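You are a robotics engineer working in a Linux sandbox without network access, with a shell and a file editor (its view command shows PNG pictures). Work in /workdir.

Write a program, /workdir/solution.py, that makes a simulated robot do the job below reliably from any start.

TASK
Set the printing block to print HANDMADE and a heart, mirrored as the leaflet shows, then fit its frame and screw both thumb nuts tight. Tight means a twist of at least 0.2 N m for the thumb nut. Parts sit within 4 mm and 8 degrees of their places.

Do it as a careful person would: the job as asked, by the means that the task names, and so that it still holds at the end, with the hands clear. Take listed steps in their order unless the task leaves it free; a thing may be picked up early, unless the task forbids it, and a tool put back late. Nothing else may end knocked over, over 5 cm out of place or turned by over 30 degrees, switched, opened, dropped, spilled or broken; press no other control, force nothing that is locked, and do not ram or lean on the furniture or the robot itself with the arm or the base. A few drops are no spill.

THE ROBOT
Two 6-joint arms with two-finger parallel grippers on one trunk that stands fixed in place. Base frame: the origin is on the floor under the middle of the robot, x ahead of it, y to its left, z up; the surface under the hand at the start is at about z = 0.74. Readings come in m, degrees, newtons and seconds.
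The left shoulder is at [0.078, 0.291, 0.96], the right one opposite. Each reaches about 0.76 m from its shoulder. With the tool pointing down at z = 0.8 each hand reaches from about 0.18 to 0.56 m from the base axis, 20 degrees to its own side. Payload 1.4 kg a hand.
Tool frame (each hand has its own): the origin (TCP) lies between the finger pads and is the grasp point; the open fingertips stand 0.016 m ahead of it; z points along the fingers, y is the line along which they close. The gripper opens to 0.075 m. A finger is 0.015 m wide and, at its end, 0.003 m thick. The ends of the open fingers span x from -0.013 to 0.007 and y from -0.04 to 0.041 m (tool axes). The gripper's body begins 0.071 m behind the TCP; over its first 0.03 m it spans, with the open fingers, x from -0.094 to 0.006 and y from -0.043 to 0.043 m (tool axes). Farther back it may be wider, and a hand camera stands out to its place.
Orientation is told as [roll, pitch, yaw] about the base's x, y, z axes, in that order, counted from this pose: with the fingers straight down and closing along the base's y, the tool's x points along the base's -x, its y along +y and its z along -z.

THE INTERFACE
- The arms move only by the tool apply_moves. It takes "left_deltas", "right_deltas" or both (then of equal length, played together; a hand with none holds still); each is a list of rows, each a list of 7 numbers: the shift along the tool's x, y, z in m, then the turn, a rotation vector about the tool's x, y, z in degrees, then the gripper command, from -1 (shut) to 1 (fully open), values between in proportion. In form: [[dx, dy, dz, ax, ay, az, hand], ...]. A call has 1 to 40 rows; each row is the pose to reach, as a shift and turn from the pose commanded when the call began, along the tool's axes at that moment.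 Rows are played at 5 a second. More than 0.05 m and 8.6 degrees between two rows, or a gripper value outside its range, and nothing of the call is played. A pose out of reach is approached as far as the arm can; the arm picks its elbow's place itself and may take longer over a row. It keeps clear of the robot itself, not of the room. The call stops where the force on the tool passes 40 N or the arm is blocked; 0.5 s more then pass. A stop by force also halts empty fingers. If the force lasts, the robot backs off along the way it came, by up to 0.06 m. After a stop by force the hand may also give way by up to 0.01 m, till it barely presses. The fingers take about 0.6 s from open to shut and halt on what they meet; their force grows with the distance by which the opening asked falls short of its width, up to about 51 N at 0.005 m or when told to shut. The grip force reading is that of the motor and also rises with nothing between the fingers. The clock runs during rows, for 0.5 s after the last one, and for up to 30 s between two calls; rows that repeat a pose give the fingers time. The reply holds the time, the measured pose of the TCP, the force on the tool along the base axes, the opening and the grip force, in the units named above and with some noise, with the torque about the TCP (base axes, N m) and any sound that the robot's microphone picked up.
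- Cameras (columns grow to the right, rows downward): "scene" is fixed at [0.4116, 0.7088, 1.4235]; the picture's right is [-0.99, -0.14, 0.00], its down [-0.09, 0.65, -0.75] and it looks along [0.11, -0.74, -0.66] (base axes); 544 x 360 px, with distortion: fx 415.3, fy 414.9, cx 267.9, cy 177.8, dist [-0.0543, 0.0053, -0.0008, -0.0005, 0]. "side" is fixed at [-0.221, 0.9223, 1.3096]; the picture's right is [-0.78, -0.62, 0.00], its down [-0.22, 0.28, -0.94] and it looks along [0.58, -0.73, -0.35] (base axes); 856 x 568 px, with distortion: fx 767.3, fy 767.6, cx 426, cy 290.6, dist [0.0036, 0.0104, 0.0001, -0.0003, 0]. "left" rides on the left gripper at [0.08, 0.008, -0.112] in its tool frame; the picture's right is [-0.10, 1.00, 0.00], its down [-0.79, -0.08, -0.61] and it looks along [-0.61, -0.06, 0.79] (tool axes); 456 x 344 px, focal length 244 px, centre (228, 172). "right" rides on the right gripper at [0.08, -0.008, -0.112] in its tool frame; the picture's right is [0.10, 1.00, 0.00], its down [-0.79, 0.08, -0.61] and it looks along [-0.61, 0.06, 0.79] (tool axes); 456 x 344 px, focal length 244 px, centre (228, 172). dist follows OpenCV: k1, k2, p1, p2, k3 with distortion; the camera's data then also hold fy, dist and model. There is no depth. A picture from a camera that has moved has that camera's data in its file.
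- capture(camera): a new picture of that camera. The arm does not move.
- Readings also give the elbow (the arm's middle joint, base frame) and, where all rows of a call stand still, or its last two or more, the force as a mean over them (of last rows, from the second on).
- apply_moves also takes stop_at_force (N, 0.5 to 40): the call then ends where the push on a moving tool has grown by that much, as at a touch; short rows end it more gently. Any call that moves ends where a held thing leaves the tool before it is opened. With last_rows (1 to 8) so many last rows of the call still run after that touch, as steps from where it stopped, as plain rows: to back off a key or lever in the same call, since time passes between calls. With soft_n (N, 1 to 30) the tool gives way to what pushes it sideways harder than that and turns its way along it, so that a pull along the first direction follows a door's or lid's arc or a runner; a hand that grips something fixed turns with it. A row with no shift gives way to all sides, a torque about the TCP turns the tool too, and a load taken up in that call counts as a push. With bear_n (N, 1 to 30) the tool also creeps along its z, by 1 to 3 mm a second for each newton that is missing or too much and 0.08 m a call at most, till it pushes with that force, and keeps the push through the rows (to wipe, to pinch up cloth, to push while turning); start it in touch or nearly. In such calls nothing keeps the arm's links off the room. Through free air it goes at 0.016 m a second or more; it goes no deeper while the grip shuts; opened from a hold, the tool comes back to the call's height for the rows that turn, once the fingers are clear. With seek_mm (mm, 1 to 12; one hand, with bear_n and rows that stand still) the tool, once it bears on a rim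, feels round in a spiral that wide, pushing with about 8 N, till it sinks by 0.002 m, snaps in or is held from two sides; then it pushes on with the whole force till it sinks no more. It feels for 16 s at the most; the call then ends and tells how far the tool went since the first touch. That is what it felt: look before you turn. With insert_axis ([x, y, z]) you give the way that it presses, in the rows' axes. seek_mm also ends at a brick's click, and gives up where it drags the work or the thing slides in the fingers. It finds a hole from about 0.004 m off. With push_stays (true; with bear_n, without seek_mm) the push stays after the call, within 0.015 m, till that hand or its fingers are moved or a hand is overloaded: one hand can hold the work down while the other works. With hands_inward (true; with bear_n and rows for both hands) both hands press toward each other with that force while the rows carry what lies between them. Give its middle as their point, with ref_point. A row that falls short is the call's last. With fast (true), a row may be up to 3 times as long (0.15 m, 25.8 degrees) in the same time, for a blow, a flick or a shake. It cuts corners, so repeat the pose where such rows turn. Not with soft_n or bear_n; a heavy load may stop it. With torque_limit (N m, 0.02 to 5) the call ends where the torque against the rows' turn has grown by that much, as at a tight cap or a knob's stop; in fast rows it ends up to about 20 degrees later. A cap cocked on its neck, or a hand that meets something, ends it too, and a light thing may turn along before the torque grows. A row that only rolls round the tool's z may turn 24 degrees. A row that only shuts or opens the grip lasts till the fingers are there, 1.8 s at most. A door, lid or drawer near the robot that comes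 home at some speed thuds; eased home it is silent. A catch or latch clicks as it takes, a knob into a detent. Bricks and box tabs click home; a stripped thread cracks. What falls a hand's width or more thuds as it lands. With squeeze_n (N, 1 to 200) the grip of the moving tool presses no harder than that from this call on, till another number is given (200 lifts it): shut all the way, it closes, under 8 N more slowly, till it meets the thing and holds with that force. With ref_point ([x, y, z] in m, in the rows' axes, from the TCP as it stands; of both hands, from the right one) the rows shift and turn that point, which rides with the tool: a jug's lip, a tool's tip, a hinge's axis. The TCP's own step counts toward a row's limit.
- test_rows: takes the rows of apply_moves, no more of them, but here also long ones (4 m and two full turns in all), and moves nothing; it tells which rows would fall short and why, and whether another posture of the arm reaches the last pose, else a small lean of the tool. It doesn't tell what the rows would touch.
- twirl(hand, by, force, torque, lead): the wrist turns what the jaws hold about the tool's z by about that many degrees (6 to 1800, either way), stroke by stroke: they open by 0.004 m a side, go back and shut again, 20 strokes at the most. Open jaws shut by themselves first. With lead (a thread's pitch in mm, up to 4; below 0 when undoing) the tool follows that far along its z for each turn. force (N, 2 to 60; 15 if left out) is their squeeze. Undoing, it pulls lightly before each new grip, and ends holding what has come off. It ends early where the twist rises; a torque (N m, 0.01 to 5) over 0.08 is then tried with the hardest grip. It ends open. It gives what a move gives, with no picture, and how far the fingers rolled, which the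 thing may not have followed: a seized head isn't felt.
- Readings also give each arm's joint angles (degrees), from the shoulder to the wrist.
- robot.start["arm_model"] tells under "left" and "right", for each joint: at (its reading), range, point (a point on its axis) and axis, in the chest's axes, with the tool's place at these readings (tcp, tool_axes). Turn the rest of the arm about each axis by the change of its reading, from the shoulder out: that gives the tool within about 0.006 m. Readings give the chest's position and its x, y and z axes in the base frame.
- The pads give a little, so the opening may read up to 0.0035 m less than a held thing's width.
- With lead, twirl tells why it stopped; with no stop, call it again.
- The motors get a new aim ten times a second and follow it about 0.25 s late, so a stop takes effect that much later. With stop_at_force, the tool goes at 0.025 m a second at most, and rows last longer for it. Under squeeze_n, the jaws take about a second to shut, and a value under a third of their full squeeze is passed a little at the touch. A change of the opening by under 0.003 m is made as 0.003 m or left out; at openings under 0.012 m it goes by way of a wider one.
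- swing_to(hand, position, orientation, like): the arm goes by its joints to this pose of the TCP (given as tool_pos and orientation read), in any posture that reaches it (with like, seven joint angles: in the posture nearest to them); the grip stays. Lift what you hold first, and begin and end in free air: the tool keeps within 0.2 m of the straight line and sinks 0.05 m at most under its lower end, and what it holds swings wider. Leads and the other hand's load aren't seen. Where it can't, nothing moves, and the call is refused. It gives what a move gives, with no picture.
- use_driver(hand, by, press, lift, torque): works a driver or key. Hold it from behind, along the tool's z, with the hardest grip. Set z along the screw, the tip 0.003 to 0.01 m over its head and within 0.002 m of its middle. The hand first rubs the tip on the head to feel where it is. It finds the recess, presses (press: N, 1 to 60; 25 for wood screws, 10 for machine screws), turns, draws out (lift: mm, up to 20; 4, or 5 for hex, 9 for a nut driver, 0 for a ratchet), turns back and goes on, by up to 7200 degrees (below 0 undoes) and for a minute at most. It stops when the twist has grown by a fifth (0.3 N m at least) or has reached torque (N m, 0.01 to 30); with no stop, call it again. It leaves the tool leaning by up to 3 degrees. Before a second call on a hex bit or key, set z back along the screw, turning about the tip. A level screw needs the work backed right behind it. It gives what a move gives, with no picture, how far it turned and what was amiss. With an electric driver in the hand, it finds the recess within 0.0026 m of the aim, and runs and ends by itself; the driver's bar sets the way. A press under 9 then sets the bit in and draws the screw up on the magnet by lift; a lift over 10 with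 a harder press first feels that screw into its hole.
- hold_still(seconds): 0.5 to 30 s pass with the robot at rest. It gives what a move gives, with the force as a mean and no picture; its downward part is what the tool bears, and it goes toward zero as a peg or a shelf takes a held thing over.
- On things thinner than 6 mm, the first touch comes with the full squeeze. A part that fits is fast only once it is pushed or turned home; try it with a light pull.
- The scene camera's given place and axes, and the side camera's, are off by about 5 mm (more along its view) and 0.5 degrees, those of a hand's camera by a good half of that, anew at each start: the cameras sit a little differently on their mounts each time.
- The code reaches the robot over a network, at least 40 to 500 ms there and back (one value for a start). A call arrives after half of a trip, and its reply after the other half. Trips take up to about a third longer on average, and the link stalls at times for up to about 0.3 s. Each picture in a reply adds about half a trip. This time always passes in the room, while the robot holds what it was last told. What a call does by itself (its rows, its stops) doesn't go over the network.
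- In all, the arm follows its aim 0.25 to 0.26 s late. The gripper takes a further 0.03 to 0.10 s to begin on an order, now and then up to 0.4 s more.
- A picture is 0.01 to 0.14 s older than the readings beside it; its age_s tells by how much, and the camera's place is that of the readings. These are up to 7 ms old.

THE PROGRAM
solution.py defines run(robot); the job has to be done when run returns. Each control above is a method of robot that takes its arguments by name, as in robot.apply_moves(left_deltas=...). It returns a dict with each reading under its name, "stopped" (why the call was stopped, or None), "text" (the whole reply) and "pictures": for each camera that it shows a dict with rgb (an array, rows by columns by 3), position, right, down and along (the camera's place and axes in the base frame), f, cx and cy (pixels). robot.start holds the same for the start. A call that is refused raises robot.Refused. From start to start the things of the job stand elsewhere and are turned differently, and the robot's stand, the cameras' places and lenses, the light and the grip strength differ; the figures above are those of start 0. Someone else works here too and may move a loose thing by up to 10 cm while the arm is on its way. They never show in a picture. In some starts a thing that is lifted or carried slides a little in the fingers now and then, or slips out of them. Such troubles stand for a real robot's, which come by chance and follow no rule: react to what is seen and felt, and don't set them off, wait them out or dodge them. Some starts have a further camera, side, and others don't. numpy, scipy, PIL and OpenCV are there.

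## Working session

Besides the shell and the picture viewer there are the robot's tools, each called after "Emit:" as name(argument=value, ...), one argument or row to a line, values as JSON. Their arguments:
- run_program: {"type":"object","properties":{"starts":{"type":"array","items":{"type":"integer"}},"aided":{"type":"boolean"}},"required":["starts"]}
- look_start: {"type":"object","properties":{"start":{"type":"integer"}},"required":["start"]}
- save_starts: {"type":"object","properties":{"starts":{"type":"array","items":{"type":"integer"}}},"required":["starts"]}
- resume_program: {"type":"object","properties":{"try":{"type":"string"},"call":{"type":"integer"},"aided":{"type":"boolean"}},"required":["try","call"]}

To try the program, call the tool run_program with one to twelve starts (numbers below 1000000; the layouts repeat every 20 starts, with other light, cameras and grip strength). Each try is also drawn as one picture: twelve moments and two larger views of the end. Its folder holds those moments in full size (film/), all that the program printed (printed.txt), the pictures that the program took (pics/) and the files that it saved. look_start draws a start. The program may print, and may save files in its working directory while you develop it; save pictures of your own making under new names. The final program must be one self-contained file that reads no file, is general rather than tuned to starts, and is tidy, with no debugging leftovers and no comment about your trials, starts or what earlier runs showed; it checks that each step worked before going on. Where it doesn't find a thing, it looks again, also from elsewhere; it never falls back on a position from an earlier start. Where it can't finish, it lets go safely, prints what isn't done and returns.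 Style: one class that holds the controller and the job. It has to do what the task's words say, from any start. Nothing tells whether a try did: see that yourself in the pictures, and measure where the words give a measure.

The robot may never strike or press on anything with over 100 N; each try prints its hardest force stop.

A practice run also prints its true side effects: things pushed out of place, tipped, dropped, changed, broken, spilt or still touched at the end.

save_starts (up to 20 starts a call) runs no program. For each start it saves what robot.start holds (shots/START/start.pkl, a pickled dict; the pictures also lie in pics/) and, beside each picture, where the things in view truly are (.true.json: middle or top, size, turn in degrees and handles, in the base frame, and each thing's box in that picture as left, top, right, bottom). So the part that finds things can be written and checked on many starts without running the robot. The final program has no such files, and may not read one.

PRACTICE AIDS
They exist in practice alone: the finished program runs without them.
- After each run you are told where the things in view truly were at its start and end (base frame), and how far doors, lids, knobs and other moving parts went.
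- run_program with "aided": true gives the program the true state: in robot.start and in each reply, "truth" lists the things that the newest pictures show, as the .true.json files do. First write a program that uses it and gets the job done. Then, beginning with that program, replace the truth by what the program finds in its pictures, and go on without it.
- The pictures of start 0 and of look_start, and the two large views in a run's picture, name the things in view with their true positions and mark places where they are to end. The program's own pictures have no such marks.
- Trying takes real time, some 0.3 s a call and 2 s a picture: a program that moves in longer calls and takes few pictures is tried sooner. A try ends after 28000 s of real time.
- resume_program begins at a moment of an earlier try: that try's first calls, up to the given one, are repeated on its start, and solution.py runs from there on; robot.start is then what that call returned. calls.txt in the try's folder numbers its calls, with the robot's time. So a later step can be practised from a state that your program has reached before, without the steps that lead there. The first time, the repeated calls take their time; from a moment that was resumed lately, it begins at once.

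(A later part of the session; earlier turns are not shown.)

Emit:
run_program(
  starts=[45,43,52,58],
  aided=true,
)

```text
start 45: the program ran to its end; ended at 1075 s after 453 calls; force stops 0; side effects: none; picture: runs/033_start45/film.png
truly, at the start (base frame, m): type holder middle [0.473, 0.053, 0.768], turned -87.0 degrees; letter h block middle [0.562, -0.128, 0.766], turned -81.0 degrees; letter a block middle [0.471, 0.299, 0.766], turned -85.0 degrees; letter n block middle [0.544, 0.242, 0.766], turned -90.0 degrees; letter d block middle [0.404, 0.235, 0.766], turned -83.0 degrees; letter m block middle [0.492, -0.131, 0.766], turned -91.0 degrees; letter a block middle [0.495, -0.191, 0.766], turned -84.0 degrees; letter d block middle [0.565, -0.187, 0.766], turned 90.0 degrees; letter e block middle [0.423, -0.134, 0.766], turned 96.0 degrees; heart block middle [0.474, 0.239, 0.766], turned 93.0 degrees; locking frame middle [0.608, 0.06, 0.763], turned -87.0 degrees; thumb nut middle [0.398, 0.094, 0.754], turned -87.0 degrees; thumb nut middle [0.403, 0.006, 0.754], turned -87.0 degrees; letter t block middle [0.402, 0.295, 0.766], turned -93.0 degrees; letter l block middle [0.541, 0.302, 0.766], turned -82.0 degrees; printing project board middle [0.518, 0.056, 0.751], turned -87.0 degrees
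truly, at the end (base frame, m): type holder middle [0.474, 0.052, 0.768], turned -88.0 degrees; letter h block middle [0.476, -0.012, 0.778], turned -88.0 degrees; letter a block middle [0.476, 0.004, 0.778], turned -88.0 degrees; letter n block middle [0.475, 0.02, 0.778], turned -88.0 degrees; letter d block middle [0.474, 0.035, 0.778], turned -88.0 degrees; letter m block middle [0.474, 0.051, 0.778], turned -88.0 degrees; letter a block middle [0.474, 0.067, 0.778], turned -88.0 degrees; letter d block middle [0.473, 0.083, 0.778], turned -88.0 degrees; letter e block middle [0.472, 0.099, 0.778], turned -88.0 degrees; heart block middle [0.472, 0.114, 0.778], turned -88.0 degrees; locking frame middle [0.474, 0.053, 0.775], turned -88.0 degrees; thumb nut middle [0.47, 0.162, 0.784], turned -106.0 degrees; thumb nut middle [0.478, -0.058, 0.784], turned -87.0 degrees; letter t block middle [0.402, 0.295, 0.766], turned -93.0 degrees; letter k block middle [0.425, -0.194, 0.766], turned -87.0 degrees; letter l block middle [0.541, 0.302, 0.766], turned -82.0 degrees
The printing block is set. Twist on the nuts: 0.40 and 0.36 N m.
calls 453 pics 112 cpu 44

start 43: the program ran to its end; ended at 1021 s after 456 calls; force stops 0; side effects: none; picture: runs/033_start43/film.png
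truly, at the start (base frame, m): type holder middle [0.474, 0.006, 0.768], turned -88.0 degrees; letter h block middle [0.559, -0.176, 0.766], turned -82.0 degrees; letter a block middle [0.476, 0.252, 0.766], turned -86.0 degrees; letter n block middle [0.548, 0.194, 0.766], turned -91.0 degrees; letter d block middle [0.408, 0.19, 0.766], turned -84.0 degrees; letter m block middle [0.489, -0.178, 0.766], turned -92.0 degrees; letter a block middle [0.491, -0.238, 0.766], turned -85.0 degrees; letter d block middle [0.561, -0.236, 0.766], turned 89.0 degrees; letter e block middle [0.419, -0.18, 0.766], turned 95.0 degrees; heart block middle [0.478, 0.192, 0.766], turned 92.0 degrees; locking frame middle [0.608, 0.01, 0.763], turned -88.0 degrees; thumb nut middle [0.399, 0.048, 0.754], turned -88.0 degrees; thumb nut middle [0.402, -0.04, 0.754], turned -88.0 degrees; letter t block middle [0.407, 0.25, 0.766], turned -94.0 degrees; letter l block middle [0.546, 0.254, 0.766], turned -83.0 degrees; letter k block middle [0.421, -0.24, 0.766], turned -88.0 degrees
truly, at the end (base frame, m): type holder middle [0.477, 0.008, 0.768], turned -90.0 degrees; letter h block middle [0.477, -0.056, 0.778], turned -90.0 degrees; letter a block middle [0.477, -0.041, 0.778], turned -90.0 degrees; letter n block middle [0.477, -0.025, 0.778], turned -90.0 degrees; letter d block middle [0.477, -0.009, 0.778], turned -90.0 degrees; letter m block middle [0.477, 0.007, 0.778], turned -90.0 degrees; letter a block middle [0.477, 0.023, 0.778], turned -90.0 degrees; letter d block middle [0.477, 0.038, 0.778], turned -90.0 degrees; letter e block middle [0.477, 0.054, 0.778], turned -90.0 degrees; heart block middle [0.477, 0.07, 0.778], turned -90.0 degrees; locking frame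 middle [0.477, 0.008, 0.775], turned -90.0 degrees; thumb nut middle [0.477, 0.118, 0.784], turned -71.0 degrees; thumb nut middle [0.477, -0.102, 0.784], turned -136.0 degrees; letter t block middle [0.407, 0.25, 0.766], turned -94.0 degrees; letter k block middle [0.421, -0.24, 0.766], turned -88.0 degrees; letter l block middle [0.547, 0.254, 0.766], turned -83.0 degrees
An attempt to set the M in place 5 failed: the fingers would catch the next block.
The printing block is set. Twist on the nuts: 0.40 and 0.44 N m.
calls 456 pics 104 cpu 40

start 52: the program ran to its end; ended at 1130 s after 451 calls; force stops 0; side effects: none; picture: runs/033_start52/film.png
truly, at the start (base frame, m): type holder middle [0.471, 0.06, 0.768], turned -91.0 degrees; letter h block middle [0.549, -0.126, 0.766], turned -85.0 degrees; letter a block middle [0.485, 0.305, 0.766], turned -89.0 degrees; letter n block middle [0.554, 0.244, 0.766], turned -94.0 degrees; letter d block middle [0.414, 0.246, 0.766], turned -87.0 degrees; letter m block middle [0.479, -0.125, 0.766], turned -95.0 degrees; letter a block middle [0.478, -0.185, 0.766], turned -88.0 degrees; letter d block middle [0.548, -0.186, 0.766], turned 86.0 degrees; letter e block middle [0.409, -0.124, 0.766], turned 92.0 degrees; heart block middle [0.484, 0.245, 0.766], turned 89.0 degrees; locking frame middle [0.606, 0.058, 0.763], turned -91.0 degrees; thumb nut middle [0.399, 0.105, 0.754], turned -91.0 degrees; thumb nut middle [0.398, 0.017, 0.754], turned -91.0 degrees; letter t block middle [0.415, 0.306, 0.766], turned -97.0 degrees; letter k block middle [0.408, -0.184, 0.766], turned -91.0 degrees; printing project board middle [0.516, 0.059, 0.751], turned -91.0 degrees
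truly, at the end (base frame, m): type holder middle [0.472, 0.062, 0.768], turned -93.0 degrees; letter h block middle [0.469, -0.001, 0.778], turned -91.0 degrees; letter a block middle [0.469, 0.015, 0.778], turned -93.0 degrees; letter n block middle [0.47, 0.031, 0.778], turned -93.0 degrees; letter d block middle [0.47, 0.047, 0.778], turned -93.0 degrees; letter m block middle [0.471, 0.062, 0.778], turned -93.0 degrees; letter a block middle [0.472, 0.078, 0.778], turned -93.0 degrees; letter d block middle [0.473, 0.094, 0.778], turned -93.0 degrees; letter e block middle [0.473, 0.11, 0.778], turned -93.0 degrees; heart block middle [0.474, 0.126, 0.778], turned -93.0 degrees; locking frame middle [0.471, 0.063, 0.775], turned -93.0 degrees; thumb nut middle [0.476, 0.172, 0.784], turned -99.0 degrees; thumb nut middle [0.467, -0.048, 0.784], turned -100.0 degrees; letter t block middle [0.415, 0.305, 0.766], turned -97.0 degrees; letter k block middle [0.408, -0.184, 0.766], turned -91.0 degrees; letter l block middle [0.555, 0.304, 0.766], turned -86.0 degrees
The printing block is set. Twist on the nuts: 0.42 and 0.39 N m.
calls 451 pics 113 cpu 43

start 58: the program ran to its end; ended at 1074 s after 479 calls; force stops 0; side effects: none; picture: runs/033_start58/film.png
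truly, at the start (base frame, m): type holder middle [0.486, 0.044, 0.768], turned -90.0 degrees; letter h block middle [0.565, -0.141, 0.766], turned -84.0 degrees; letter a block middle [0.497, 0.289, 0.766], turned -88.0 degrees; letter n block middle [0.566, 0.229, 0.766], turned -93.0 degrees; letter d block middle [0.426, 0.229, 0.766], turned -86.0 degrees; letter m block middle [0.495, -0.141, 0.766], turned -94.0 degrees; letter a block middle [0.495, -0.201, 0.766], turned -87.0 degrees; letter d block middle [0.565, -0.201, 0.766], turned 87.0 degrees; letter e block middle [0.425, -0.141, 0.766], turned 93.0 degrees; heart block middle [0.496, 0.229, 0.766], turned 90.0 degrees; locking frame middle [0.621, 0.044, 0.763], turned -90.0 degrees; thumb nut middle [0.413, 0.089, 0.754], turned -90.0 degrees; thumb nut middle [0.412, 0.001, 0.754], turned -90.0 degrees; letter t block middle [0.427, 0.289, 0.766], turned -96.0 degrees; letter l block middle [0.567, 0.289, 0.766], turned -85.0 degrees; letter k block middle [0.425, -0.201, 0.766], turned -90.0 degrees
truly, at the end (base frame, m): type holder middle [0.489, 0.042, 0.768], turned -92.0 degrees; letter h block middle [0.487, -0.021, 0.778], turned -91.0 degrees; letter a block middle [0.488, -0.005, 0.778], turned -92.0 degrees; letter n block middle [0.488, 0.011, 0.778], turned -92.0 degrees; letter d block middle [0.489, 0.027, 0.778], turned -92.0 degrees; letter m block middle [0.489, 0.043, 0.778], turned -92.0 degrees; letter a block middle [0.49, 0.059, 0.778], turned -92.0 degrees; letter d block middle [0.49, 0.075, 0.778], turned -92.0 degrees; letter e block middle [0.491, 0.09, 0.778], turned -92.0 degrees; heart block middle [0.491, 0.106, 0.778], turned -91.0 degrees; locking frame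 middle [0.49, 0.042, 0.775], turned -92.0 degrees; thumb nut middle [0.492, 0.152, 0.784], turned -118.0 degrees; thumb nut middle [0.486, -0.068, 0.784], turned -107.0 degrees; letter t block middle [0.427, 0.289, 0.766], turned -96.0 degrees; letter k block middle [0.425, -0.201, 0.766], turned -90.0 degrees; letter l block middle [0.567, 0.289, 0.766], turned -85.0 degrees
An attempt to set the right nut on its stud failed: the nut lies otherwise than planned.
The printing block is set. Twist on the nuts: 0.49 and 0.39 N m.
calls 479 pics 119 cpu 45
```

View /workdir/runs/033_start58/film.png

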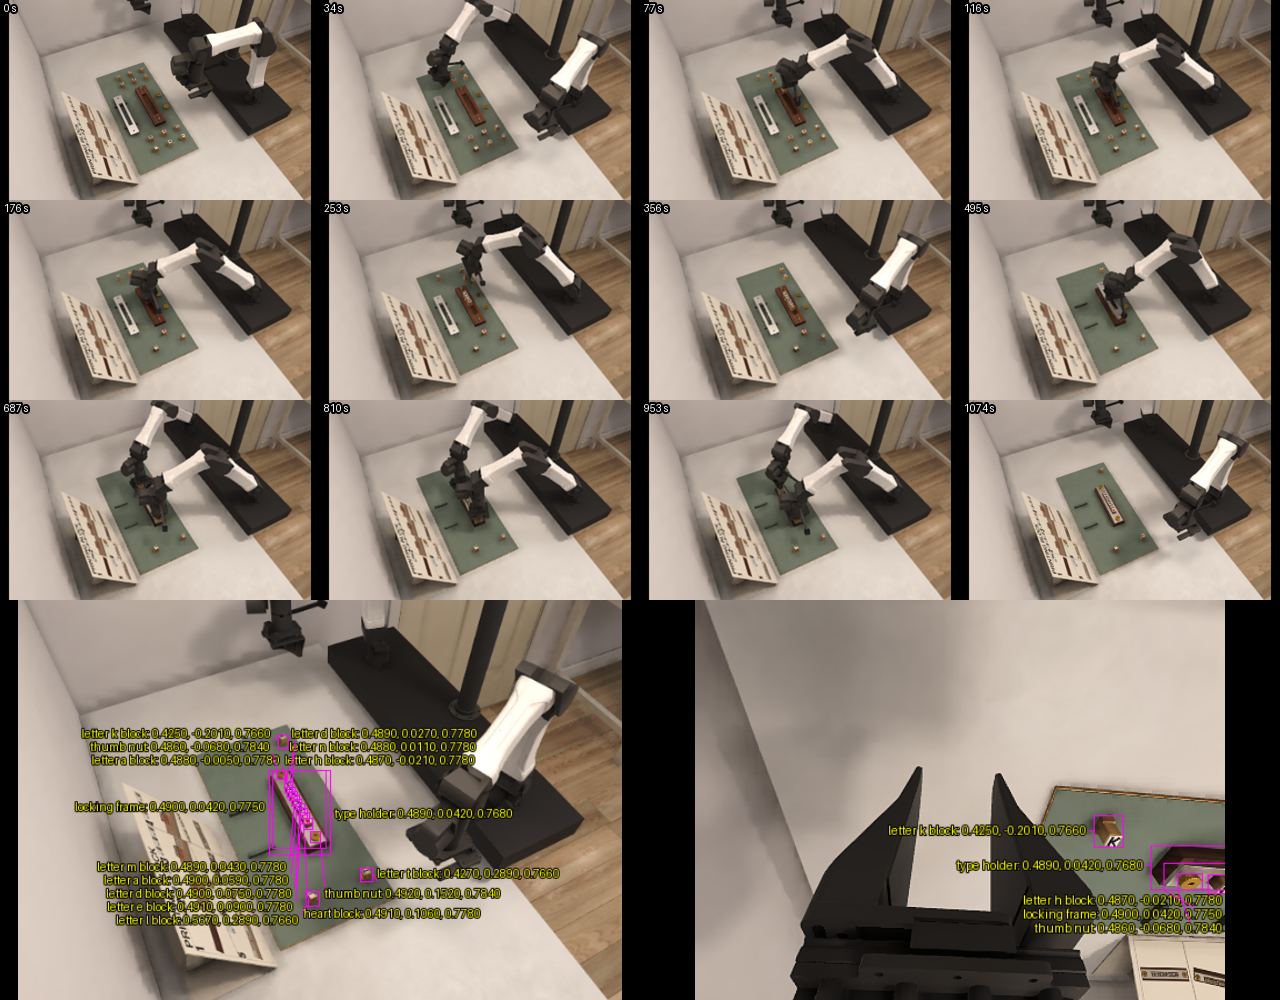

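```bash
cd /workdir; for r in runs/033_start*; do echo == $r; grep -E "PRESS|TWIST|TROUBLE|sound|heard|NUT" $r/trace.txt | grep -vE "NUT" | cut -c1-200; done; ls runs/033_start58
```

```text
== runs/033_start43
99 TROUBLE the fingers would catch the next block
228 PRESS left -0.2 ('true', array([ 0., -0., 27.]), 0, -89.0)
233 PRESS right -0.5 ('true', array([ 0., -0., 27.]), 0, -89.0)
358 TWIST 0.40499999999999997
448 TWIST 0.44499999999999995
== runs/033_start45
234 PRESS left 0.4 ('true', array([ 0., -0., 27.]), 0, -87.0)
239 PRESS right -0.2 ('true', array([ 0., -0., 27.]), 0, -87.0)
360 TWIST 0.395
445 TWIST 0.36000000000000004
== runs/033_start52
227 PRESS left 0.7 ('true', array([ 0., -0., 27.]), 0, -91.0)
232 PRESS right 0.7 ('true', array([ 0., -0., 27.]), 0, -91.0)
353 TWIST 0.42
443 TWIST 0.39499999999999996
== runs/033_start58
251 PRESS left 0.3 ('true', array([ 1.,  0., 27.]), 0, -90.0)
256 PRESS right 0.0 ('true', array([ 1.,  0., 27.]), 0, -90.0)
275 TROUBLE the nut lies otherwise than planned
379 TWIST 0.49000000000000005
471 TWIST 0.39499999999999996
calls.txt
film
film.png
log.pkl
pics
printed.txt
solution.py
trace.txt
```

Emit:
run_program(
  starts=[100,101,102,103,104,105,106,107,108,109,110,111],
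  aided=false,
)

```text
start 100: the program ran to its end; ended at 1916 s after 744 calls; force stops 0; side effects: none; picture: runs/034_start100/film.png
truly, at the start (base frame, m): type holder middle [0.478, 0.076, 0.768], turned -89.0 degrees; letter h block middle [0.561, -0.107, 0.766], turned -83.0 degrees; letter a block middle [0.484, 0.322, 0.766], turned -87.0 degrees; letter n block middle [0.555, 0.263, 0.766], turned -92.0 degrees; letter d block middle [0.415, 0.26, 0.766], turned -85.0 degrees; letter m block middle [0.491, -0.108, 0.766], turned -93.0 degrees; letter a block middle [0.492, -0.168, 0.766], turned -86.0 degrees; letter d block middle [0.562, -0.167, 0.766], turned 88.0 degrees; letter e block middle [0.421, -0.11, 0.766], turned 94.0 degrees; heart block middle [0.485, 0.262, 0.766], turned 91.0 degrees; locking frame middle [0.613, 0.079, 0.763], turned -89.0 degrees; thumb nut middle [0.404, 0.119, 0.754], turned -89.0 degrees; thumb nut middle [0.406, 0.031, 0.754], turned -89.0 degrees; letter t block middle [0.414, 0.32, 0.766], turned -95.0 degrees; letter k block middle [0.422, -0.17, 0.766], turned -89.0 degrees; printing project board middle [0.523, 0.077, 0.751], turned -89.0 degrees
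truly, at the end (base frame, m): type holder middle [0.48, 0.075, 0.768], turned -89.0 degrees; letter h block middle [0.481, 0.011, 0.778], turned -89.0 degrees; letter a block middle [0.48, 0.027, 0.778], turned -89.0 degrees; letter n block middle [0.48, 0.043, 0.778], turned -89.0 degrees; letter d block middle [0.48, 0.059, 0.778], turned -89.0 degrees; letter m block middle [0.48, 0.075, 0.778], turned -89.0 degrees; letter a block middle [0.48, 0.091, 0.778], turned -89.0 degrees; letter d block middle [0.48, 0.107, 0.778], turned -89.0 degrees; letter e block middle [0.479, 0.123, 0.778], turned -88.0 degrees; heart block middle [0.479, 0.139, 0.778], turned -89.0 degrees; locking frame middle [0.48, 0.076, 0.775], turned -89.0 degrees; thumb nut middle [0.478, 0.185, 0.784], turned -101.0 degrees; thumb nut middle [0.481, -0.035, 0.79], turned -112.0 degrees; letter t block middle [0.414, 0.32, 0.766], turned -95.0 degrees; letter k block middle [0.422, -0.17, 0.766], turned -89.0 degrees; letter l block middle [0.554, 0.323, 0.766], turned -84.0 degrees
An attempt to screw the right nut tight failed: the nut is not seen where it should be.
An attempt to set the right nut on its stud failed: the thumb nut is not found.
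An attempt to set the right nut on its stud failed: the thumb nut is not found.
An attempt to set the right nut on its stud failed: the thumb nut is not found.
An attempt to set the right nut on its stud failed: the thumb nut is not found.
An attempt to set the right nut on its stud failed: the thumb nut is not found.
An attempt to set the right nut on its stud failed: the thumb nut is not found.
An attempt to set the right nut on its stud failed: the thumb nut is not found.
An attempt to set the right nut on its stud failed: the thumb nut is not found.
An attempt to set the right nut on its stud failed: the thumb nut is not found.
An attempt to set the right nut on its stud failed: the thumb nut is not found.
An attempt to set the right nut on its stud failed: the thumb nut is not found.
Not done: set the right nut on its stud; screw the right nut tight; check the finished block.
calls 744 pics 260 cpu 160

start 101: the program ran to its end; ended at 1129 s after 476 calls; force stops 0; side effects: none; picture: runs/034_start101/film.png
truly, at the start (base frame, m): type holder middle [0.492, 0.023, 0.768], turned -90.0 degrees; letter h block middle [0.572, -0.161, 0.766], turned -84.0 degrees; letter a block middle [0.501, 0.268, 0.766], turned -88.0 degrees; letter n block middle [0.571, 0.209, 0.766], turned -93.0 degrees; letter d block middle [0.431, 0.208, 0.766], turned -86.0 degrees; letter m block middle [0.502, -0.162, 0.766], turned -94.0 degrees; letter a block middle [0.502, -0.222, 0.766], turned -87.0 degrees; letter d block middle [0.572, -0.221, 0.766], turned 87.0 degrees; letter e block middle [0.432, -0.162, 0.766], turned 93.0 degrees; heart block middle [0.501, 0.208, 0.766], turned 90.0 degrees; locking frame middle [0.627, 0.024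, 0.763], turned -90.0 degrees; thumb nut middle [0.418, 0.067, 0.754], turned -90.0 degrees; thumb nut middle [0.419, -0.021, 0.754], turned -90.0 degrees; letter t block middle [0.431, 0.268, 0.766], turned -96.0 degrees; letter k block middle [0.432, -0.222, 0.766], turned -90.0 degrees; letter l block middle [0.571, 0.269, 0.766], turned -85.0 degrees
truly, at the end (base frame, m): type holder middle [0.492, 0.023, 0.768], turned -92.0 degrees; letter h block middle [0.489, -0.04, 0.778], turned -92.0 degrees; letter a block middle [0.49, -0.025, 0.778], turned -92.0 degrees; letter n block middle [0.491, -0.009, 0.778], turned -92.0 degrees; letter d block middle [0.491, 0.007, 0.778], turned -92.0 degrees; letter m block middle [0.492, 0.023, 0.778], turned -92.0 degrees; letter a block middle [0.493, 0.039, 0.778], turned -92.0 degrees; letter d block middle [0.494, 0.055, 0.778], turned -92.0 degrees; letter e block middle [0.494, 0.071, 0.778], turned -92.0 degrees; heart block middle [0.495, 0.087, 0.778], turned -92.0 degrees; locking frame middle [0.492, 0.024, 0.775], turned -93.0 degrees; thumb nut middle [0.497, 0.133, 0.784], turned -133.0 degrees; thumb nut middle [0.488, -0.087, 0.784], turned -130.0 degrees; letter t block middle [0.431, 0.268, 0.766], turned -96.0 degrees; letter k block middle [0.432, -0.222, 0.766], turned -90.0 degrees; letter l block middle [0.571, 0.269, 0.766], turned -85.0 degrees
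An attempt to set the M in place 5 failed: the fingers would catch the next block.
The printing block is set. Twist on the nuts: 0.38 and 0.43 N m.
calls 476 pics 119 cpu 39

start 102: the program ran to its end; ended at 1134 s after 458 calls; force stops 0; side effects: none; picture: runs/034_start102/film.png
truly, at the start (base frame, m): type holder middle [0.479, 0.082, 0.768], turned -91.0 degrees; letter h block middle [0.556, -0.105, 0.766], turned -85.0 degrees; letter a block middle [0.493, 0.326, 0.766], turned -89.0 degrees; letter n block middle [0.562, 0.265, 0.766], turned -94.0 degrees; letter d block middle [0.422, 0.268, 0.766], turned -87.0 degrees; letter m block middle [0.486, -0.104, 0.766], turned -95.0 degrees; letter a block middle [0.485, -0.164, 0.766], turned -88.0 degrees; letter d block middle [0.555, -0.165, 0.766], turned 86.0 degrees; letter e block middle [0.416, -0.102, 0.766], turned 92.0 degrees; heart block middle [0.492, 0.266, 0.766], turned 89.0 degrees; locking frame middle [0.614, 0.079, 0.763], turned -91.0 degrees; thumb nut middle [0.407, 0.127, 0.754], turned -91.0 degrees; thumb nut middle [0.406, 0.039, 0.754], turned -91.0 degrees; letter t block middle [0.423, 0.328, 0.766], turned -97.0 degrees; letter k block middle [0.415, -0.162, 0.766], turned -91.0 degrees; printing project board middle [0.524, 0.081, 0.751], turned -91.0 degrees
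truly, at the end (base frame, m): type holder middle [0.481, 0.081, 0.768], turned -93.0 degrees; letter h block middle [0.478, 0.017, 0.778], turned -93.0 degrees; letter a block middle [0.479, 0.033, 0.778], turned -93.0 degrees; letter n block middle [0.479, 0.049, 0.778], turned -94.0 degrees; letter d block middle [0.48, 0.065, 0.778], turned -94.0 degrees; letter m block middle [0.481, 0.08, 0.778], turned -94.0 degrees; letter a block middle [0.482, 0.096, 0.778], turned -93.0 degrees; letter d block middle [0.483, 0.113, 0.778], turned -93.0 degrees; letter e block middle [0.484, 0.128, 0.778], turned -93.0 degrees; heart block middle [0.484, 0.144, 0.778], turned -93.0 degrees; locking frame middle [0.481, 0.081, 0.775], turned -93.0 degrees; thumb nut middle [0.487, 0.191, 0.784], turned -70.0 degrees; thumb nut middle [0.475, -0.028, 0.784], turned -121.0 degrees; letter t block middle [0.423, 0.328, 0.766], turned -97.0 degrees; letter k block middle [0.415, -0.162, 0.766], turned -91.0 degrees; letter l block middle [0.564, 0.326, 0.766], turned -86.0 degrees
An attempt to set the M in place 5 failed: the fingers would catch the next block.
The printing block is set. Twist on the nuts: 0.37 and 0.36 N m.
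calls 458 pics 113 cpu 41

start 103: the program ran to its end; ended at 1206 s after 501 calls; force stops 0; side effects: none; picture: runs/034_start103/film.png
truly, at the start (base frame, m): type holder middle [0.474, 0.006, 0.768], turned -88.0 degrees; letter h block middle [0.559, -0.176, 0.766], turned -82.0 degrees; letter a block middle [0.476, 0.252, 0.766], turned -86.0 degrees; letter n block middle [0.548, 0.194, 0.766], turned -91.0 degrees; letter d block middle [0.408, 0.19, 0.766], turned -84.0 degrees; letter m block middle [0.489, -0.178, 0.766], turned -92.0 degrees; letter a block middle [0.491, -0.238, 0.766], turned -85.0 degrees; letter d block middle [0.561, -0.236, 0.766], turned 89.0 degrees; letter e block middle [0.419, -0.18, 0.766], turned 95.0 degrees; heart block middle [0.478, 0.192, 0.766], turned 92.0 degrees; locking frame middle [0.608, 0.01, 0.763], turned -88.0 degrees; thumb nut middle [0.399, 0.048, 0.754], turned -88.0 degrees; thumb nut middle [0.402, -0.04, 0.754], turned -88.0 degrees; letter t block middle [0.407, 0.25, 0.766], turned -94.0 degrees; printing project board middle [0.519, 0.008, 0.751], turned -88.0 degrees; letter l block middle [0.546, 0.254, 0.766], turned -83.0 degrees
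truly, at the end (base frame, m): type holder middle [0.476, 0.008, 0.768], turned -90.0 degrees; letter h block middle [0.476, -0.055, 0.778], turned -90.0 degrees; letter a block middle [0.476, -0.039, 0.778], turned -90.0 degrees; letter n block middle [0.476, -0.024, 0.778], turned -90.0 degrees; letter d block middle [0.476, -0.008, 0.778], turned -90.0 degrees; letter m block middle [0.476, 0.008, 0.778], turned -90.0 degrees; letter a block middle [0.477, 0.024, 0.778], turned -90.0 degrees; letter d block middle [0.476, 0.04, 0.778], turned -90.0 degrees; letter e block middle [0.476, 0.056, 0.778], turned -90.0 degrees; heart block middle [0.476, 0.072, 0.778], turned -90.0 degrees; locking frame middle [0.477, 0.009, 0.775], turned -90.0 degrees; thumb nut middle [0.476, 0.118, 0.784], turned -67.0 degrees; thumb nut middle [0.477, -0.102, 0.784], turned -138.0 degrees; letter t block middle [0.407, 0.25, 0.766], turned -94.0 degrees; letter k block middle [0.421, -0.24, 0.766], turned -88.0 degrees; letter l block middle [0.547, 0.254, 0.766], turned -83.0 degrees
An attempt to press the frame down failed: the frame does not lie flat on the holder.
The printing block is set. Twist on the nuts: 0.39 and 0.40 N m.
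calls 501 pics 127 cpu 53

start 104: the program ran to its end; ended at 1128 s after 494 calls; force stops 0; side effects: none; picture: runs/034_start104/film.png
truly, at the start (base frame, m): type holder middle [0.478, 0.047, 0.768], turned -90.0 degrees; letter h block middle [0.56, -0.138, 0.766], turned -84.0 degrees; letter a block middle [0.487, 0.292, 0.766], turned -88.0 degrees; letter n block middle [0.557, 0.232, 0.766], turned -93.0 degrees; letter d block middle [0.417, 0.231, 0.766], turned -86.0 degrees; letter m block middle [0.49, -0.138, 0.766], turned -94.0 degrees; letter a block middle [0.49, -0.198, 0.766], turned -87.0 degrees; letter d block middle [0.56, -0.198, 0.766], turned 87.0 degrees; letter e block middle [0.42, -0.139, 0.766], turned 93.0 degrees; heart block middle [0.487, 0.232, 0.766], turned 90.0 degrees; locking frame middle [0.613, 0.048, 0.763], turned -90.0 degrees; thumb nut middle [0.405, 0.09, 0.754], turned -90.0 degrees; thumb nut middle [0.406, 0.002, 0.754], turned -90.0 degrees; letter t block middle [0.417, 0.291, 0.766], turned -96.0 degrees; letter k block middle [0.42, -0.199, 0.766], turned -90.0 degrees; letter l block middle [0.557, 0.292, 0.766], turned -85.0 degrees
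truly, at the end (base frame, m): type holder middle [0.48, 0.044, 0.768], turned -90.0 degrees; letter h block middle [0.48, -0.02, 0.778], turned -90.0 degrees; letter a block middle [0.48, -0.004, 0.778], turned -90.0 degrees; letter n block middle [0.48, 0.011, 0.778], turned -90.0 degrees; letter d block middle [0.48, 0.027, 0.778], turned -90.0 degrees; letter m block middle [0.48, 0.043, 0.778], turned -90.0 degrees; letter a block middle [0.48, 0.059, 0.778], turned -90.0 degrees; letter d block middle [0.48, 0.075, 0.778], turned -90.0 degrees; letter e block middle [0.481, 0.091, 0.778], turned -90.0 degrees; heart block middle [0.481, 0.108, 0.778], turned -89.0 degrees; locking frame middle [0.48, 0.044, 0.775], turned -91.0 degrees; thumb nut middle [0.481, 0.154, 0.784], turned -5.0 degrees; thumb nut middle [0.479, -0.066, 0.784], turned -46.0 degrees; letter t block middle [0.417, 0.291, 0.766], turned -96.0 degrees; letter k block middle [0.42, -0.199, 0.766], turned -90.0 degrees; letter l block middle [0.557, 0.292, 0.766], turned -85.0 degrees
An attempt to set the right nut on its stud failed: the nut did not go onto its stud.
The printing block is set. Twist on the nuts: 0.37 and 0.42 N m.
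calls 494 pics 123 cpu 47

start 105: the program ran to its end; ended at 1124 s after 511 calls; force stops 0; side effects: none; picture: runs/034_start105/film.png
truly, at the start (base frame, m): type holder middle [0.473, 0.053, 0.768], turned -87.0 degrees; letter h block middle [0.562, -0.128, 0.766], turned -81.0 degrees; letter a block middle [0.471, 0.299, 0.766], turned -85.0 degrees; letter n block middle [0.544, 0.242, 0.766], turned -90.0 degrees; letter d block middle [0.404, 0.235, 0.766], turned -83.0 degrees; letter m block middle [0.492, -0.131, 0.766], turned -91.0 degrees; letter a block middle [0.495, -0.191, 0.766], turned -84.0 degrees; letter d block middle [0.565, -0.187, 0.766], turned 90.0 degrees; letter e block middle [0.423, -0.134, 0.766], turned 96.0 degrees; heart block middle [0.474, 0.239, 0.766], turned 93.0 degrees; locking frame middle [0.608, 0.06, 0.763], turned -87.0 degrees; thumb nut middle [0.398, 0.094, 0.754], turned -87.0 degrees; thumb nut middle [0.403, 0.006, 0.754], turned -87.0 degrees; letter t block middle [0.402, 0.295, 0.766], turned -93.0 degrees; letter l block middle [0.541, 0.302, 0.766], turned -82.0 degrees; printing project board middle [0.518, 0.056, 0.751], turned -87.0 degrees
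truly, at the end (base frame, m): type holder middle [0.477, 0.053, 0.768], turned -88.0 degrees; letter h block middle [0.479, -0.011, 0.778], turned -88.0 degrees; letter a block middle [0.478, 0.005, 0.778], turned -88.0 degrees; letter n block middle [0.477, 0.021, 0.778], turned -88.0 degrees; letter d block middle [0.477, 0.037, 0.778], turned -88.0 degrees; letter m block middle [0.476, 0.052, 0.778], turned -88.0 degrees; letter a block middle [0.476, 0.068, 0.778], turned -88.0 degrees; letter d block middle [0.475, 0.084, 0.778], turned -88.0 degrees; letter e block middle [0.475, 0.1, 0.778], turned -88.0 degrees; heart block middle [0.474, 0.116, 0.778], turned -87.0 degrees; locking frame middle [0.477, 0.053, 0.775], turned -88.0 degrees; thumb nut middle [0.473, 0.163, 0.784], turned -3.0 degrees; thumb nut middle [0.48, -0.057, 0.784], turned -126.0 degrees; letter t block middle [0.402, 0.295, 0.766], turned -93.0 degrees; letter k block middle [0.425, -0.194, 0.766], turned -87.0 degrees; letter l block middle [0.541, 0.302, 0.766], turned -82.0 degrees
An attempt to press the frame down failed: the frame does not lie flat on the holder.
The printing block is set. Twist on the nuts: 0.39 and 0.42 N m.
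calls 511 pics 137 cpu 47

start 106: the program ran to its end; ended at 1071 s after 448 calls; force stops 0; side effects: none; picture: runs/034_start106/film.png
truly, at the start (base frame, m): type holder middle [0.478, 0.054, 0.768], turned -91.0 degrees; letter h block middle [0.556, -0.132, 0.766], turned -85.0 degrees; letter a block middle [0.491, 0.299, 0.766], turned -89.0 degrees; letter n block middle [0.56, 0.238, 0.766], turned -94.0 degrees; letter d block middle [0.42, 0.24, 0.766], turned -87.0 degrees; letter m block middle [0.486, -0.131, 0.766], turned -95.0 degrees; letter a block middle [0.485, -0.191, 0.766], turned -88.0 degrees; letter d block middle [0.555, -0.192, 0.766], turned 86.0 degrees; letter e block middle [0.416, -0.13, 0.766], turned 92.0 degrees; heart block middle [0.49, 0.239, 0.766], turned 89.0 degrees; locking frame middle [0.613, 0.052, 0.763], turned -91.0 degrees; thumb nut middle [0.406, 0.099, 0.754], turned -91.0 degrees; thumb nut middle [0.405, 0.011, 0.754], turned -91.0 degrees; letter t block middle [0.421, 0.3, 0.766], turned -97.0 degrees; printing project board middle [0.523, 0.053, 0.751], turned -91.0 degrees; letter l block middle [0.561, 0.298, 0.766], turned -86.0 degrees
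truly, at the end (base frame, m): type holder middle [0.48, 0.053, 0.768], turned -91.0 degrees; letter h block middle [0.479, -0.011, 0.778], turned -91.0 degrees; letter a block middle [0.479, 0.005, 0.778], turned -91.0 degrees; letter n block middle [0.479, 0.021, 0.778], turned -91.0 degrees; letter d block middle [0.48, 0.036, 0.778], turned -92.0 degrees; letter m block middle [0.48, 0.052, 0.778], turned -92.0 degrees; letter a block middle [0.48, 0.068, 0.778], turned -92.0 degrees; letter d block middle [0.481, 0.084, 0.778], turned -92.0 degrees; letter e block middle [0.481, 0.1, 0.778], turned -92.0 degrees; heart block middle [0.481, 0.116, 0.778], turned -91.0 degrees; locking frame middle [0.48, 0.053, 0.775], turned -91.0 degrees; thumb nut middle [0.482, 0.163, 0.784], turned -59.0 degrees; thumb nut middle [0.478, -0.057, 0.784], turned -136.0 degrees; letter t block middle [0.421, 0.299, 0.766], turned -97.0 degrees; letter k block middle [0.416, -0.191, 0.766], turned -91.0 degrees; letter l block middle [0.561, 0.298, 0.766], turned -86.0 degrees
The printing block is set. Twist on the nuts: 0.40 and 0.39 N m.
calls 448 pics 113 cpu 39

start 107: the program ran to its end; ended at 1524 s after 713 calls; force stops 0; side effects: none; picture: runs/034_start107/film.png
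truly, at the start (base frame, m): type holder middle [0.477, 0.082, 0.768], turned -91.0 degrees; letter h block middle [0.555, -0.104, 0.766], turned -85.0 degrees; letter a block middle [0.49, 0.326, 0.766], turned -89.0 degrees; letter n block middle [0.559, 0.266, 0.766], turned -94.0 degrees; letter d block middle [0.419, 0.267, 0.766], turned -87.0 degrees; letter m block middle [0.485, -0.104, 0.766], turned -95.0 degrees; letter a block middle [0.485, -0.164, 0.766], turned -88.0 degrees; letter d block middle [0.555, -0.164, 0.766], turned 86.0 degrees; letter e block middle [0.415, -0.103, 0.766], turned 92.0 degrees; heart block middle [0.489, 0.266, 0.766], turned 89.0 degrees; locking frame middle [0.612, 0.08, 0.763], turned -91.0 degrees; thumb nut middle [0.405, 0.126, 0.754], turned -91.0 degrees; thumb nut middle [0.404, 0.038, 0.754], turned -91.0 degrees; letter t block middle [0.42, 0.327, 0.766], turned -97.0 degrees; letter l block middle [0.56, 0.326, 0.766], turned -86.0 degrees; printing project board middle [0.522, 0.081, 0.751], turned -91.0 degrees
truly, at the end (base frame, m): type holder middle [0.481, 0.08, 0.768], turned -91.0 degrees; letter h block middle [0.48, 0.016, 0.778], turned -91.0 degrees; letter a block middle [0.48, 0.032, 0.778], turned -91.0 degrees; letter n block middle [0.481, 0.048, 0.778], turned -91.0 degrees; letter d block middle [0.481, 0.064, 0.778], turned -91.0 degrees; letter m block middle [0.481, 0.08, 0.778], turned -91.0 degrees; letter a block middle [0.481, 0.096, 0.778], turned -91.0 degrees; letter d block middle [0.481, 0.112, 0.778], turned -91.0 degrees; letter e block middle [0.482, 0.127, 0.778], turned -91.0 degrees; heart block middle [0.482, 0.143, 0.778], turned -91.0 degrees; locking frame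 middle [0.481, 0.081, 0.775], turned -90.0 degrees; thumb nut middle [0.482, 0.19, 0.784], turned -41.0 degrees; thumb nut middle [0.48, -0.03, 0.788], turned -60.0 degrees; letter t block middle [0.42, 0.327, 0.766], turned -97.0 degrees; letter k block middle [0.415, -0.162, 0.766], turned -91.0 degrees; letter l block middle [0.56, 0.326, 0.766], turned -86.0 degrees
An attempt to set the M in place 5 failed: the fingers would catch the next block.
An attempt to screw the right nut tight failed: the nut is not seen where it should be.
An attempt to set the right nut on its stud failed: the thumb nut is not found.
An attempt to set the right nut on its stud failed: the thumb nut is not found.
An attempt to set the right nut on its stud failed: the thumb nut is not found.
An attempt to set the right nut on its stud failed: the thumb nut is not found.
An attempt to set the right nut on its stud failed: the thumb nut is not found.
An attempt to set the right nut on its stud failed: the thumb nut is not found.
An attempt to set the right nut on its stud failed: the thumb nut is not found.
An attempt to set the right nut on its stud failed: the thumb nut is not found.
An attempt to set the right nut on its stud failed: the thumb nut is not found.
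An attempt to set the right nut on its stud failed: the thumb nut is not found.
An attempt to set the right nut on its stud failed: the thumb nut is not found.
Not done: set the right nut on its stud; screw the right nut tight; check the finished block.
calls 713 pics 244 cpu 151

start 108: the program ran to its end; ended at 1153 s after 539 calls; force stops 0; side effects: none; picture: runs/034_start108/film.png
truly, at the start (base frame, m): type holder middle [0.488, 0.079, 0.768], turned -88.0 degrees; letter h block middle [0.575, -0.103, 0.766], turned -82.0 degrees; letter a block middle [0.488, 0.324, 0.766], turned -86.0 degrees; letter n block middle [0.56, 0.267, 0.766], turned -91.0 degrees; letter d block middle [0.42, 0.261, 0.766], turned -84.0 degrees; letter m block middle [0.505, -0.106, 0.766], turned -92.0 degrees; letter a block middle [0.508, -0.166, 0.766], turned -85.0 degrees; letter d block middle [0.578, -0.163, 0.766], turned 89.0 degrees; letter e block middle [0.436, -0.109, 0.766], turned 95.0 degrees; heart block middle [0.49, 0.264, 0.766], turned 92.0 degrees; locking frame middle [0.623, 0.084, 0.763], turned -88.0 degrees; thumb nut middle [0.413, 0.119, 0.754], turned -88.0 degrees; thumb nut middle [0.417, 0.032, 0.754], turned -88.0 degrees; letter t block middle [0.418, 0.321, 0.766], turned -94.0 degrees; letter k block middle [0.438, -0.169, 0.766], turned -88.0 degrees; printing project board middle [0.533, 0.08, 0.751], turned -88.0 degrees
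truly, at the end (base frame, m): type holder middle [0.489, 0.075, 0.768], turned -89.0 degrees; letter h block middle [0.489, 0.011, 0.778], turned -89.0 degrees; letter a block middle [0.489, 0.027, 0.778], turned -89.0 degrees; letter n block middle [0.489, 0.043, 0.778], turned -89.0 degrees; letter d block middle [0.489, 0.059, 0.778], turned -89.0 degrees; letter m block middle [0.488, 0.075, 0.778], turned -89.0 degrees; letter a block middle [0.488, 0.091, 0.778], turned -89.0 degrees; letter d block middle [0.488, 0.107, 0.778], turned -89.0 degrees; letter e block middle [0.488, 0.123, 0.778], turned -89.0 degrees; heart block middle [0.488, 0.139, 0.778], turned -89.0 degrees; locking frame middle [0.488, 0.075, 0.775], turned -89.0 degrees; thumb nut middle [0.487, 0.185, 0.784], turned -98.0 degrees; thumb nut middle [0.491, -0.035, 0.784], turned -109.0 degrees; letter t block middle [0.418, 0.321, 0.766], turned -94.0 degrees; letter l block middle [0.558, 0.326, 0.766], turned -83.0 degrees; letter k block middle [0.438, -0.169, 0.766], turned -88.0 degrees
An attempt to screw the right nut tight failed: the fingers did not close on the nut.
An attempt to screw the right nut tight failed: a pose is out of reach.
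The printing block is set. Twist on the nuts: 0.44 and 0.37 N m.
calls 539 pics 127 cpu 50

start 109: the program ran to its end; ended at 1337 s after 503 calls; force stops 0; side effects: none; picture: runs/034_start109/film.png
truly, at the start (base frame, m): type holder middle [0.467, 0.084, 0.768], turned -90.0 degrees; letter h block middle [0.548, -0.101, 0.766], turned -84.0 degrees; letter a block middle [0.477, 0.329, 0.766], turned -88.0 degrees; letter n block middle [0.547, 0.269, 0.766], turned -93.0 degrees; letter d block middle [0.407, 0.269, 0.766], turned -86.0 degrees; letter m block middle [0.478, -0.101, 0.766], turned -94.0 degrees; letter a block middle [0.478, -0.161, 0.766], turned -87.0 degrees; letter d block middle [0.548, -0.161, 0.766], turned 87.0 degrees; letter e block middle [0.408, -0.101, 0.766], turned 93.0 degrees; heart block middle [0.477, 0.269, 0.766], turned 90.0 degrees; locking frame middle [0.602, 0.084, 0.763], turned -90.0 degrees; thumb nut middle [0.394, 0.128, 0.754], turned -90.0 degrees; thumb nut middle [0.394, 0.04, 0.754], turned -90.0 degrees; letter t block middle [0.407, 0.329, 0.766], turned -96.0 degrees; letter l block middle [0.547, 0.329, 0.766], turned -85.0 degrees; printing project board middle [0.512, 0.084, 0.751], turned -90.0 degrees
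truly, at the end (base frame, m): type holder middle [0.47, 0.083, 0.768], turned -91.0 degrees; letter h block middle [0.468, 0.021, 0.778], turned -91.0 degrees; letter a block middle [0.469, 0.036, 0.778], turned -91.0 degrees; letter n block middle [0.469, 0.052, 0.778], turned -91.0 degrees; letter d block middle [0.47, 0.068, 0.778], turned -91.0 degrees; letter m block middle [0.47, 0.084, 0.778], turned -91.0 degrees; letter a block middle [0.47, 0.1, 0.778], turned -91.0 degrees; letter d block middle [0.471, 0.115, 0.778], turned -91.0 degrees; letter e block middle [0.471, 0.131, 0.778], turned -91.0 degrees; heart block middle [0.471, 0.147, 0.778], turned -91.0 degrees; locking frame middle [0.47, 0.083, 0.775], turned -91.0 degrees; thumb nut middle [0.473, 0.193, 0.784], turned -34.0 degrees; thumb nut middle [0.467, -0.027, 0.784], turned -105.0 degrees; letter t block middle [0.407, 0.329, 0.766], turned -96.0 degrees; letter k block middle [0.408, -0.161, 0.766], turned -90.0 degrees; letter l block middle [0.547, 0.329, 0.766], turned -85.0 degrees
The printing block is set. Twist on the nuts: 0.37 and 0.36 N m.
calls 503 pics 121 cpu 42

start 110: the program ran to its end; ended at 1153 s after 461 calls; force stops 0; side effects: none; picture: runs/034_start110/film.png
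truly, at the start (base frame, m): type holder middle [0.478, 0.086, 0.768], turned -90.0 degrees; letter h block middle [0.558, -0.099, 0.766], turned -84.0 degrees; letter a block middle [0.488, 0.331, 0.766], turned -88.0 degrees; letter n block middle [0.558, 0.271, 0.766], turned -93.0 degrees; letter d block middle [0.418, 0.271, 0.766], turned -86.0 degrees; letter m block middle [0.488, -0.099, 0.766], turned -94.0 degrees; letter a block middle [0.488, -0.159, 0.766], turned -87.0 degrees; letter d block middle [0.558, -0.159, 0.766], turned 87.0 degrees; letter e block middle [0.418, -0.099, 0.766], turned 93.0 degrees; heart block middle [0.488, 0.271, 0.766], turned 90.0 degrees; locking frame middle [0.613, 0.086, 0.763], turned -90.0 degrees; thumb nut middle [0.405, 0.13, 0.754], turned -90.0 degrees; thumb nut middle [0.405, 0.042, 0.754], turned -90.0 degrees; letter t block middle [0.418, 0.331, 0.766], turned -96.0 degrees; letter k block middle [0.418, -0.159, 0.766], turned -90.0 degrees; letter l block middle [0.558, 0.331, 0.766], turned -85.0 degrees
truly, at the end (base frame, m): type holder middle [0.477, 0.087, 0.768], turned -90.0 degrees; letter h block middle [0.477, 0.024, 0.778], turned -91.0 degrees; letter a block middle [0.477, 0.041, 0.778], turned -90.0 degrees; letter n block middle [0.477, 0.057, 0.778], turned -90.0 degrees; letter d block middle [0.477, 0.073, 0.778], turned -90.0 degrees; letter m block middle [0.477, 0.089, 0.778], turned -90.0 degrees; letter a block middle [0.478, 0.104, 0.778], turned -90.0 degrees; letter d block middle [0.478, 0.12, 0.778], turned -90.0 degrees; letter e block middle [0.477, 0.136, 0.778], turned -90.0 degrees; heart block middle [0.477, 0.152, 0.778], turned -90.0 degrees; locking frame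 middle [0.477, 0.088, 0.775], turned -90.0 degrees; thumb nut middle [0.478, 0.197, 0.784], turned -96.0 degrees; thumb nut middle [0.477, -0.023, 0.784], turned -100.0 degrees; letter t block middle [0.418, 0.33, 0.766], turned -96.0 degrees; letter l block middle [0.558, 0.331, 0.766], turned -85.0 degrees; letter k block middle [0.418, -0.159, 0.766], turned -90.0 degrees
The printing block is set. Twist on the nuts: 0.38 and 0.39 N m.
calls 461 pics 112 cpu 36

start 111: the program ran to its end; ended at 1524 s after 669 calls; force stops 0; side effects: none; picture: runs/034_start111/film.png
truly, at the start (base frame, m): type holder middle [0.469, 0.071, 0.768], turned -88.0 degrees; letter h block middle [0.557, -0.111, 0.766], turned -82.0 degrees; letter a block middle [0.47, 0.316, 0.766], turned -86.0 degrees; letter n block middle [0.542, 0.259, 0.766], turned -91.0 degrees; letter d block middle [0.402, 0.253, 0.766], turned -84.0 degrees; letter m block middle [0.487, -0.114, 0.766], turned -92.0 degrees; letter a block middle [0.489, -0.174, 0.766], turned -85.0 degrees; letter d block middle [0.559, -0.171, 0.766], turned 89.0 degrees; letter e block middle [0.417, -0.116, 0.766], turned 95.0 degrees; heart block middle [0.472, 0.256, 0.766], turned 92.0 degrees; locking frame middle [0.604, 0.076, 0.763], turned -88.0 degrees; thumb nut middle [0.395, 0.112, 0.754], turned -88.0 degrees; thumb nut middle [0.398, 0.024, 0.754], turned -88.0 degrees; letter t block middle [0.4, 0.313, 0.766], turned -94.0 degrees; letter l block middle [0.539, 0.319, 0.766], turned -83.0 degrees; printing project board middle [0.514, 0.073, 0.751], turned -88.0 degrees
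truly, at the end (base frame, m): type holder middle [0.471, 0.07, 0.768], turned -88.0 degrees; letter h block middle [0.473, 0.006, 0.778], turned -88.0 degrees; letter a block middle [0.473, 0.022, 0.778], turned -88.0 degrees; letter n block middle [0.472, 0.038, 0.778], turned -88.0 degrees; letter d block middle [0.472, 0.053, 0.778], turned -88.0 degrees; letter m block middle [0.471, 0.069, 0.778], turned -88.0 degrees; letter a block middle [0.471, 0.085, 0.778], turned -88.0 degrees; letter d block middle [0.47, 0.101, 0.778], turned -88.0 degrees; letter e block middle [0.47, 0.117, 0.778], turned -88.0 degrees; heart block middle [0.469, 0.132, 0.778], turned -88.0 degrees; locking frame middle [0.471, 0.071, 0.775], turned -88.0 degrees; thumb nut middle [0.467, 0.18, 0.784], turned -1.0 degrees; thumb nut middle [0.475, -0.039, 0.79], turned -75.0 degrees; letter t block middle [0.4, 0.313, 0.766], turned -94.0 degrees; letter k block middle [0.419, -0.176, 0.766], turned -88.0 degrees; letter l block middle [0.54, 0.319, 0.766], turned -83.0 degrees
An attempt to set the D in place 7 failed: the fingers would catch the next block.
An attempt to screw the right nut tight failed: the nut is not seen where it should be.
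An attempt to set the right nut on its stud failed: the thumb nut is not found.
An attempt to set the right nut on its stud failed: the thumb nut is not found.
An attempt to set the right nut on its stud failed: the thumb nut is not found.
An attempt to set the right nut on its stud failed: the thumb nut is not found.
An attempt to set the right nut on its stud failed: the thumb nut is not found.
An attempt to set the right nut on its stud failed: the thumb nut is not found.
An attempt to set the right nut on its stud failed: the thumb nut is not found.
An attempt to set the right nut on its stud failed: the thumb nut is not found.
An attempt to set the right nut on its stud failed: the thumb nut is not found.
An attempt to set the right nut on its stud failed: the thumb nut is not found.
An attempt to set the right nut on its stud failed: the thumb nut is not found.
Not done: set the right nut on its stud; screw the right nut tight; check the finished block.
calls 669 pics 234 cpu 175
```

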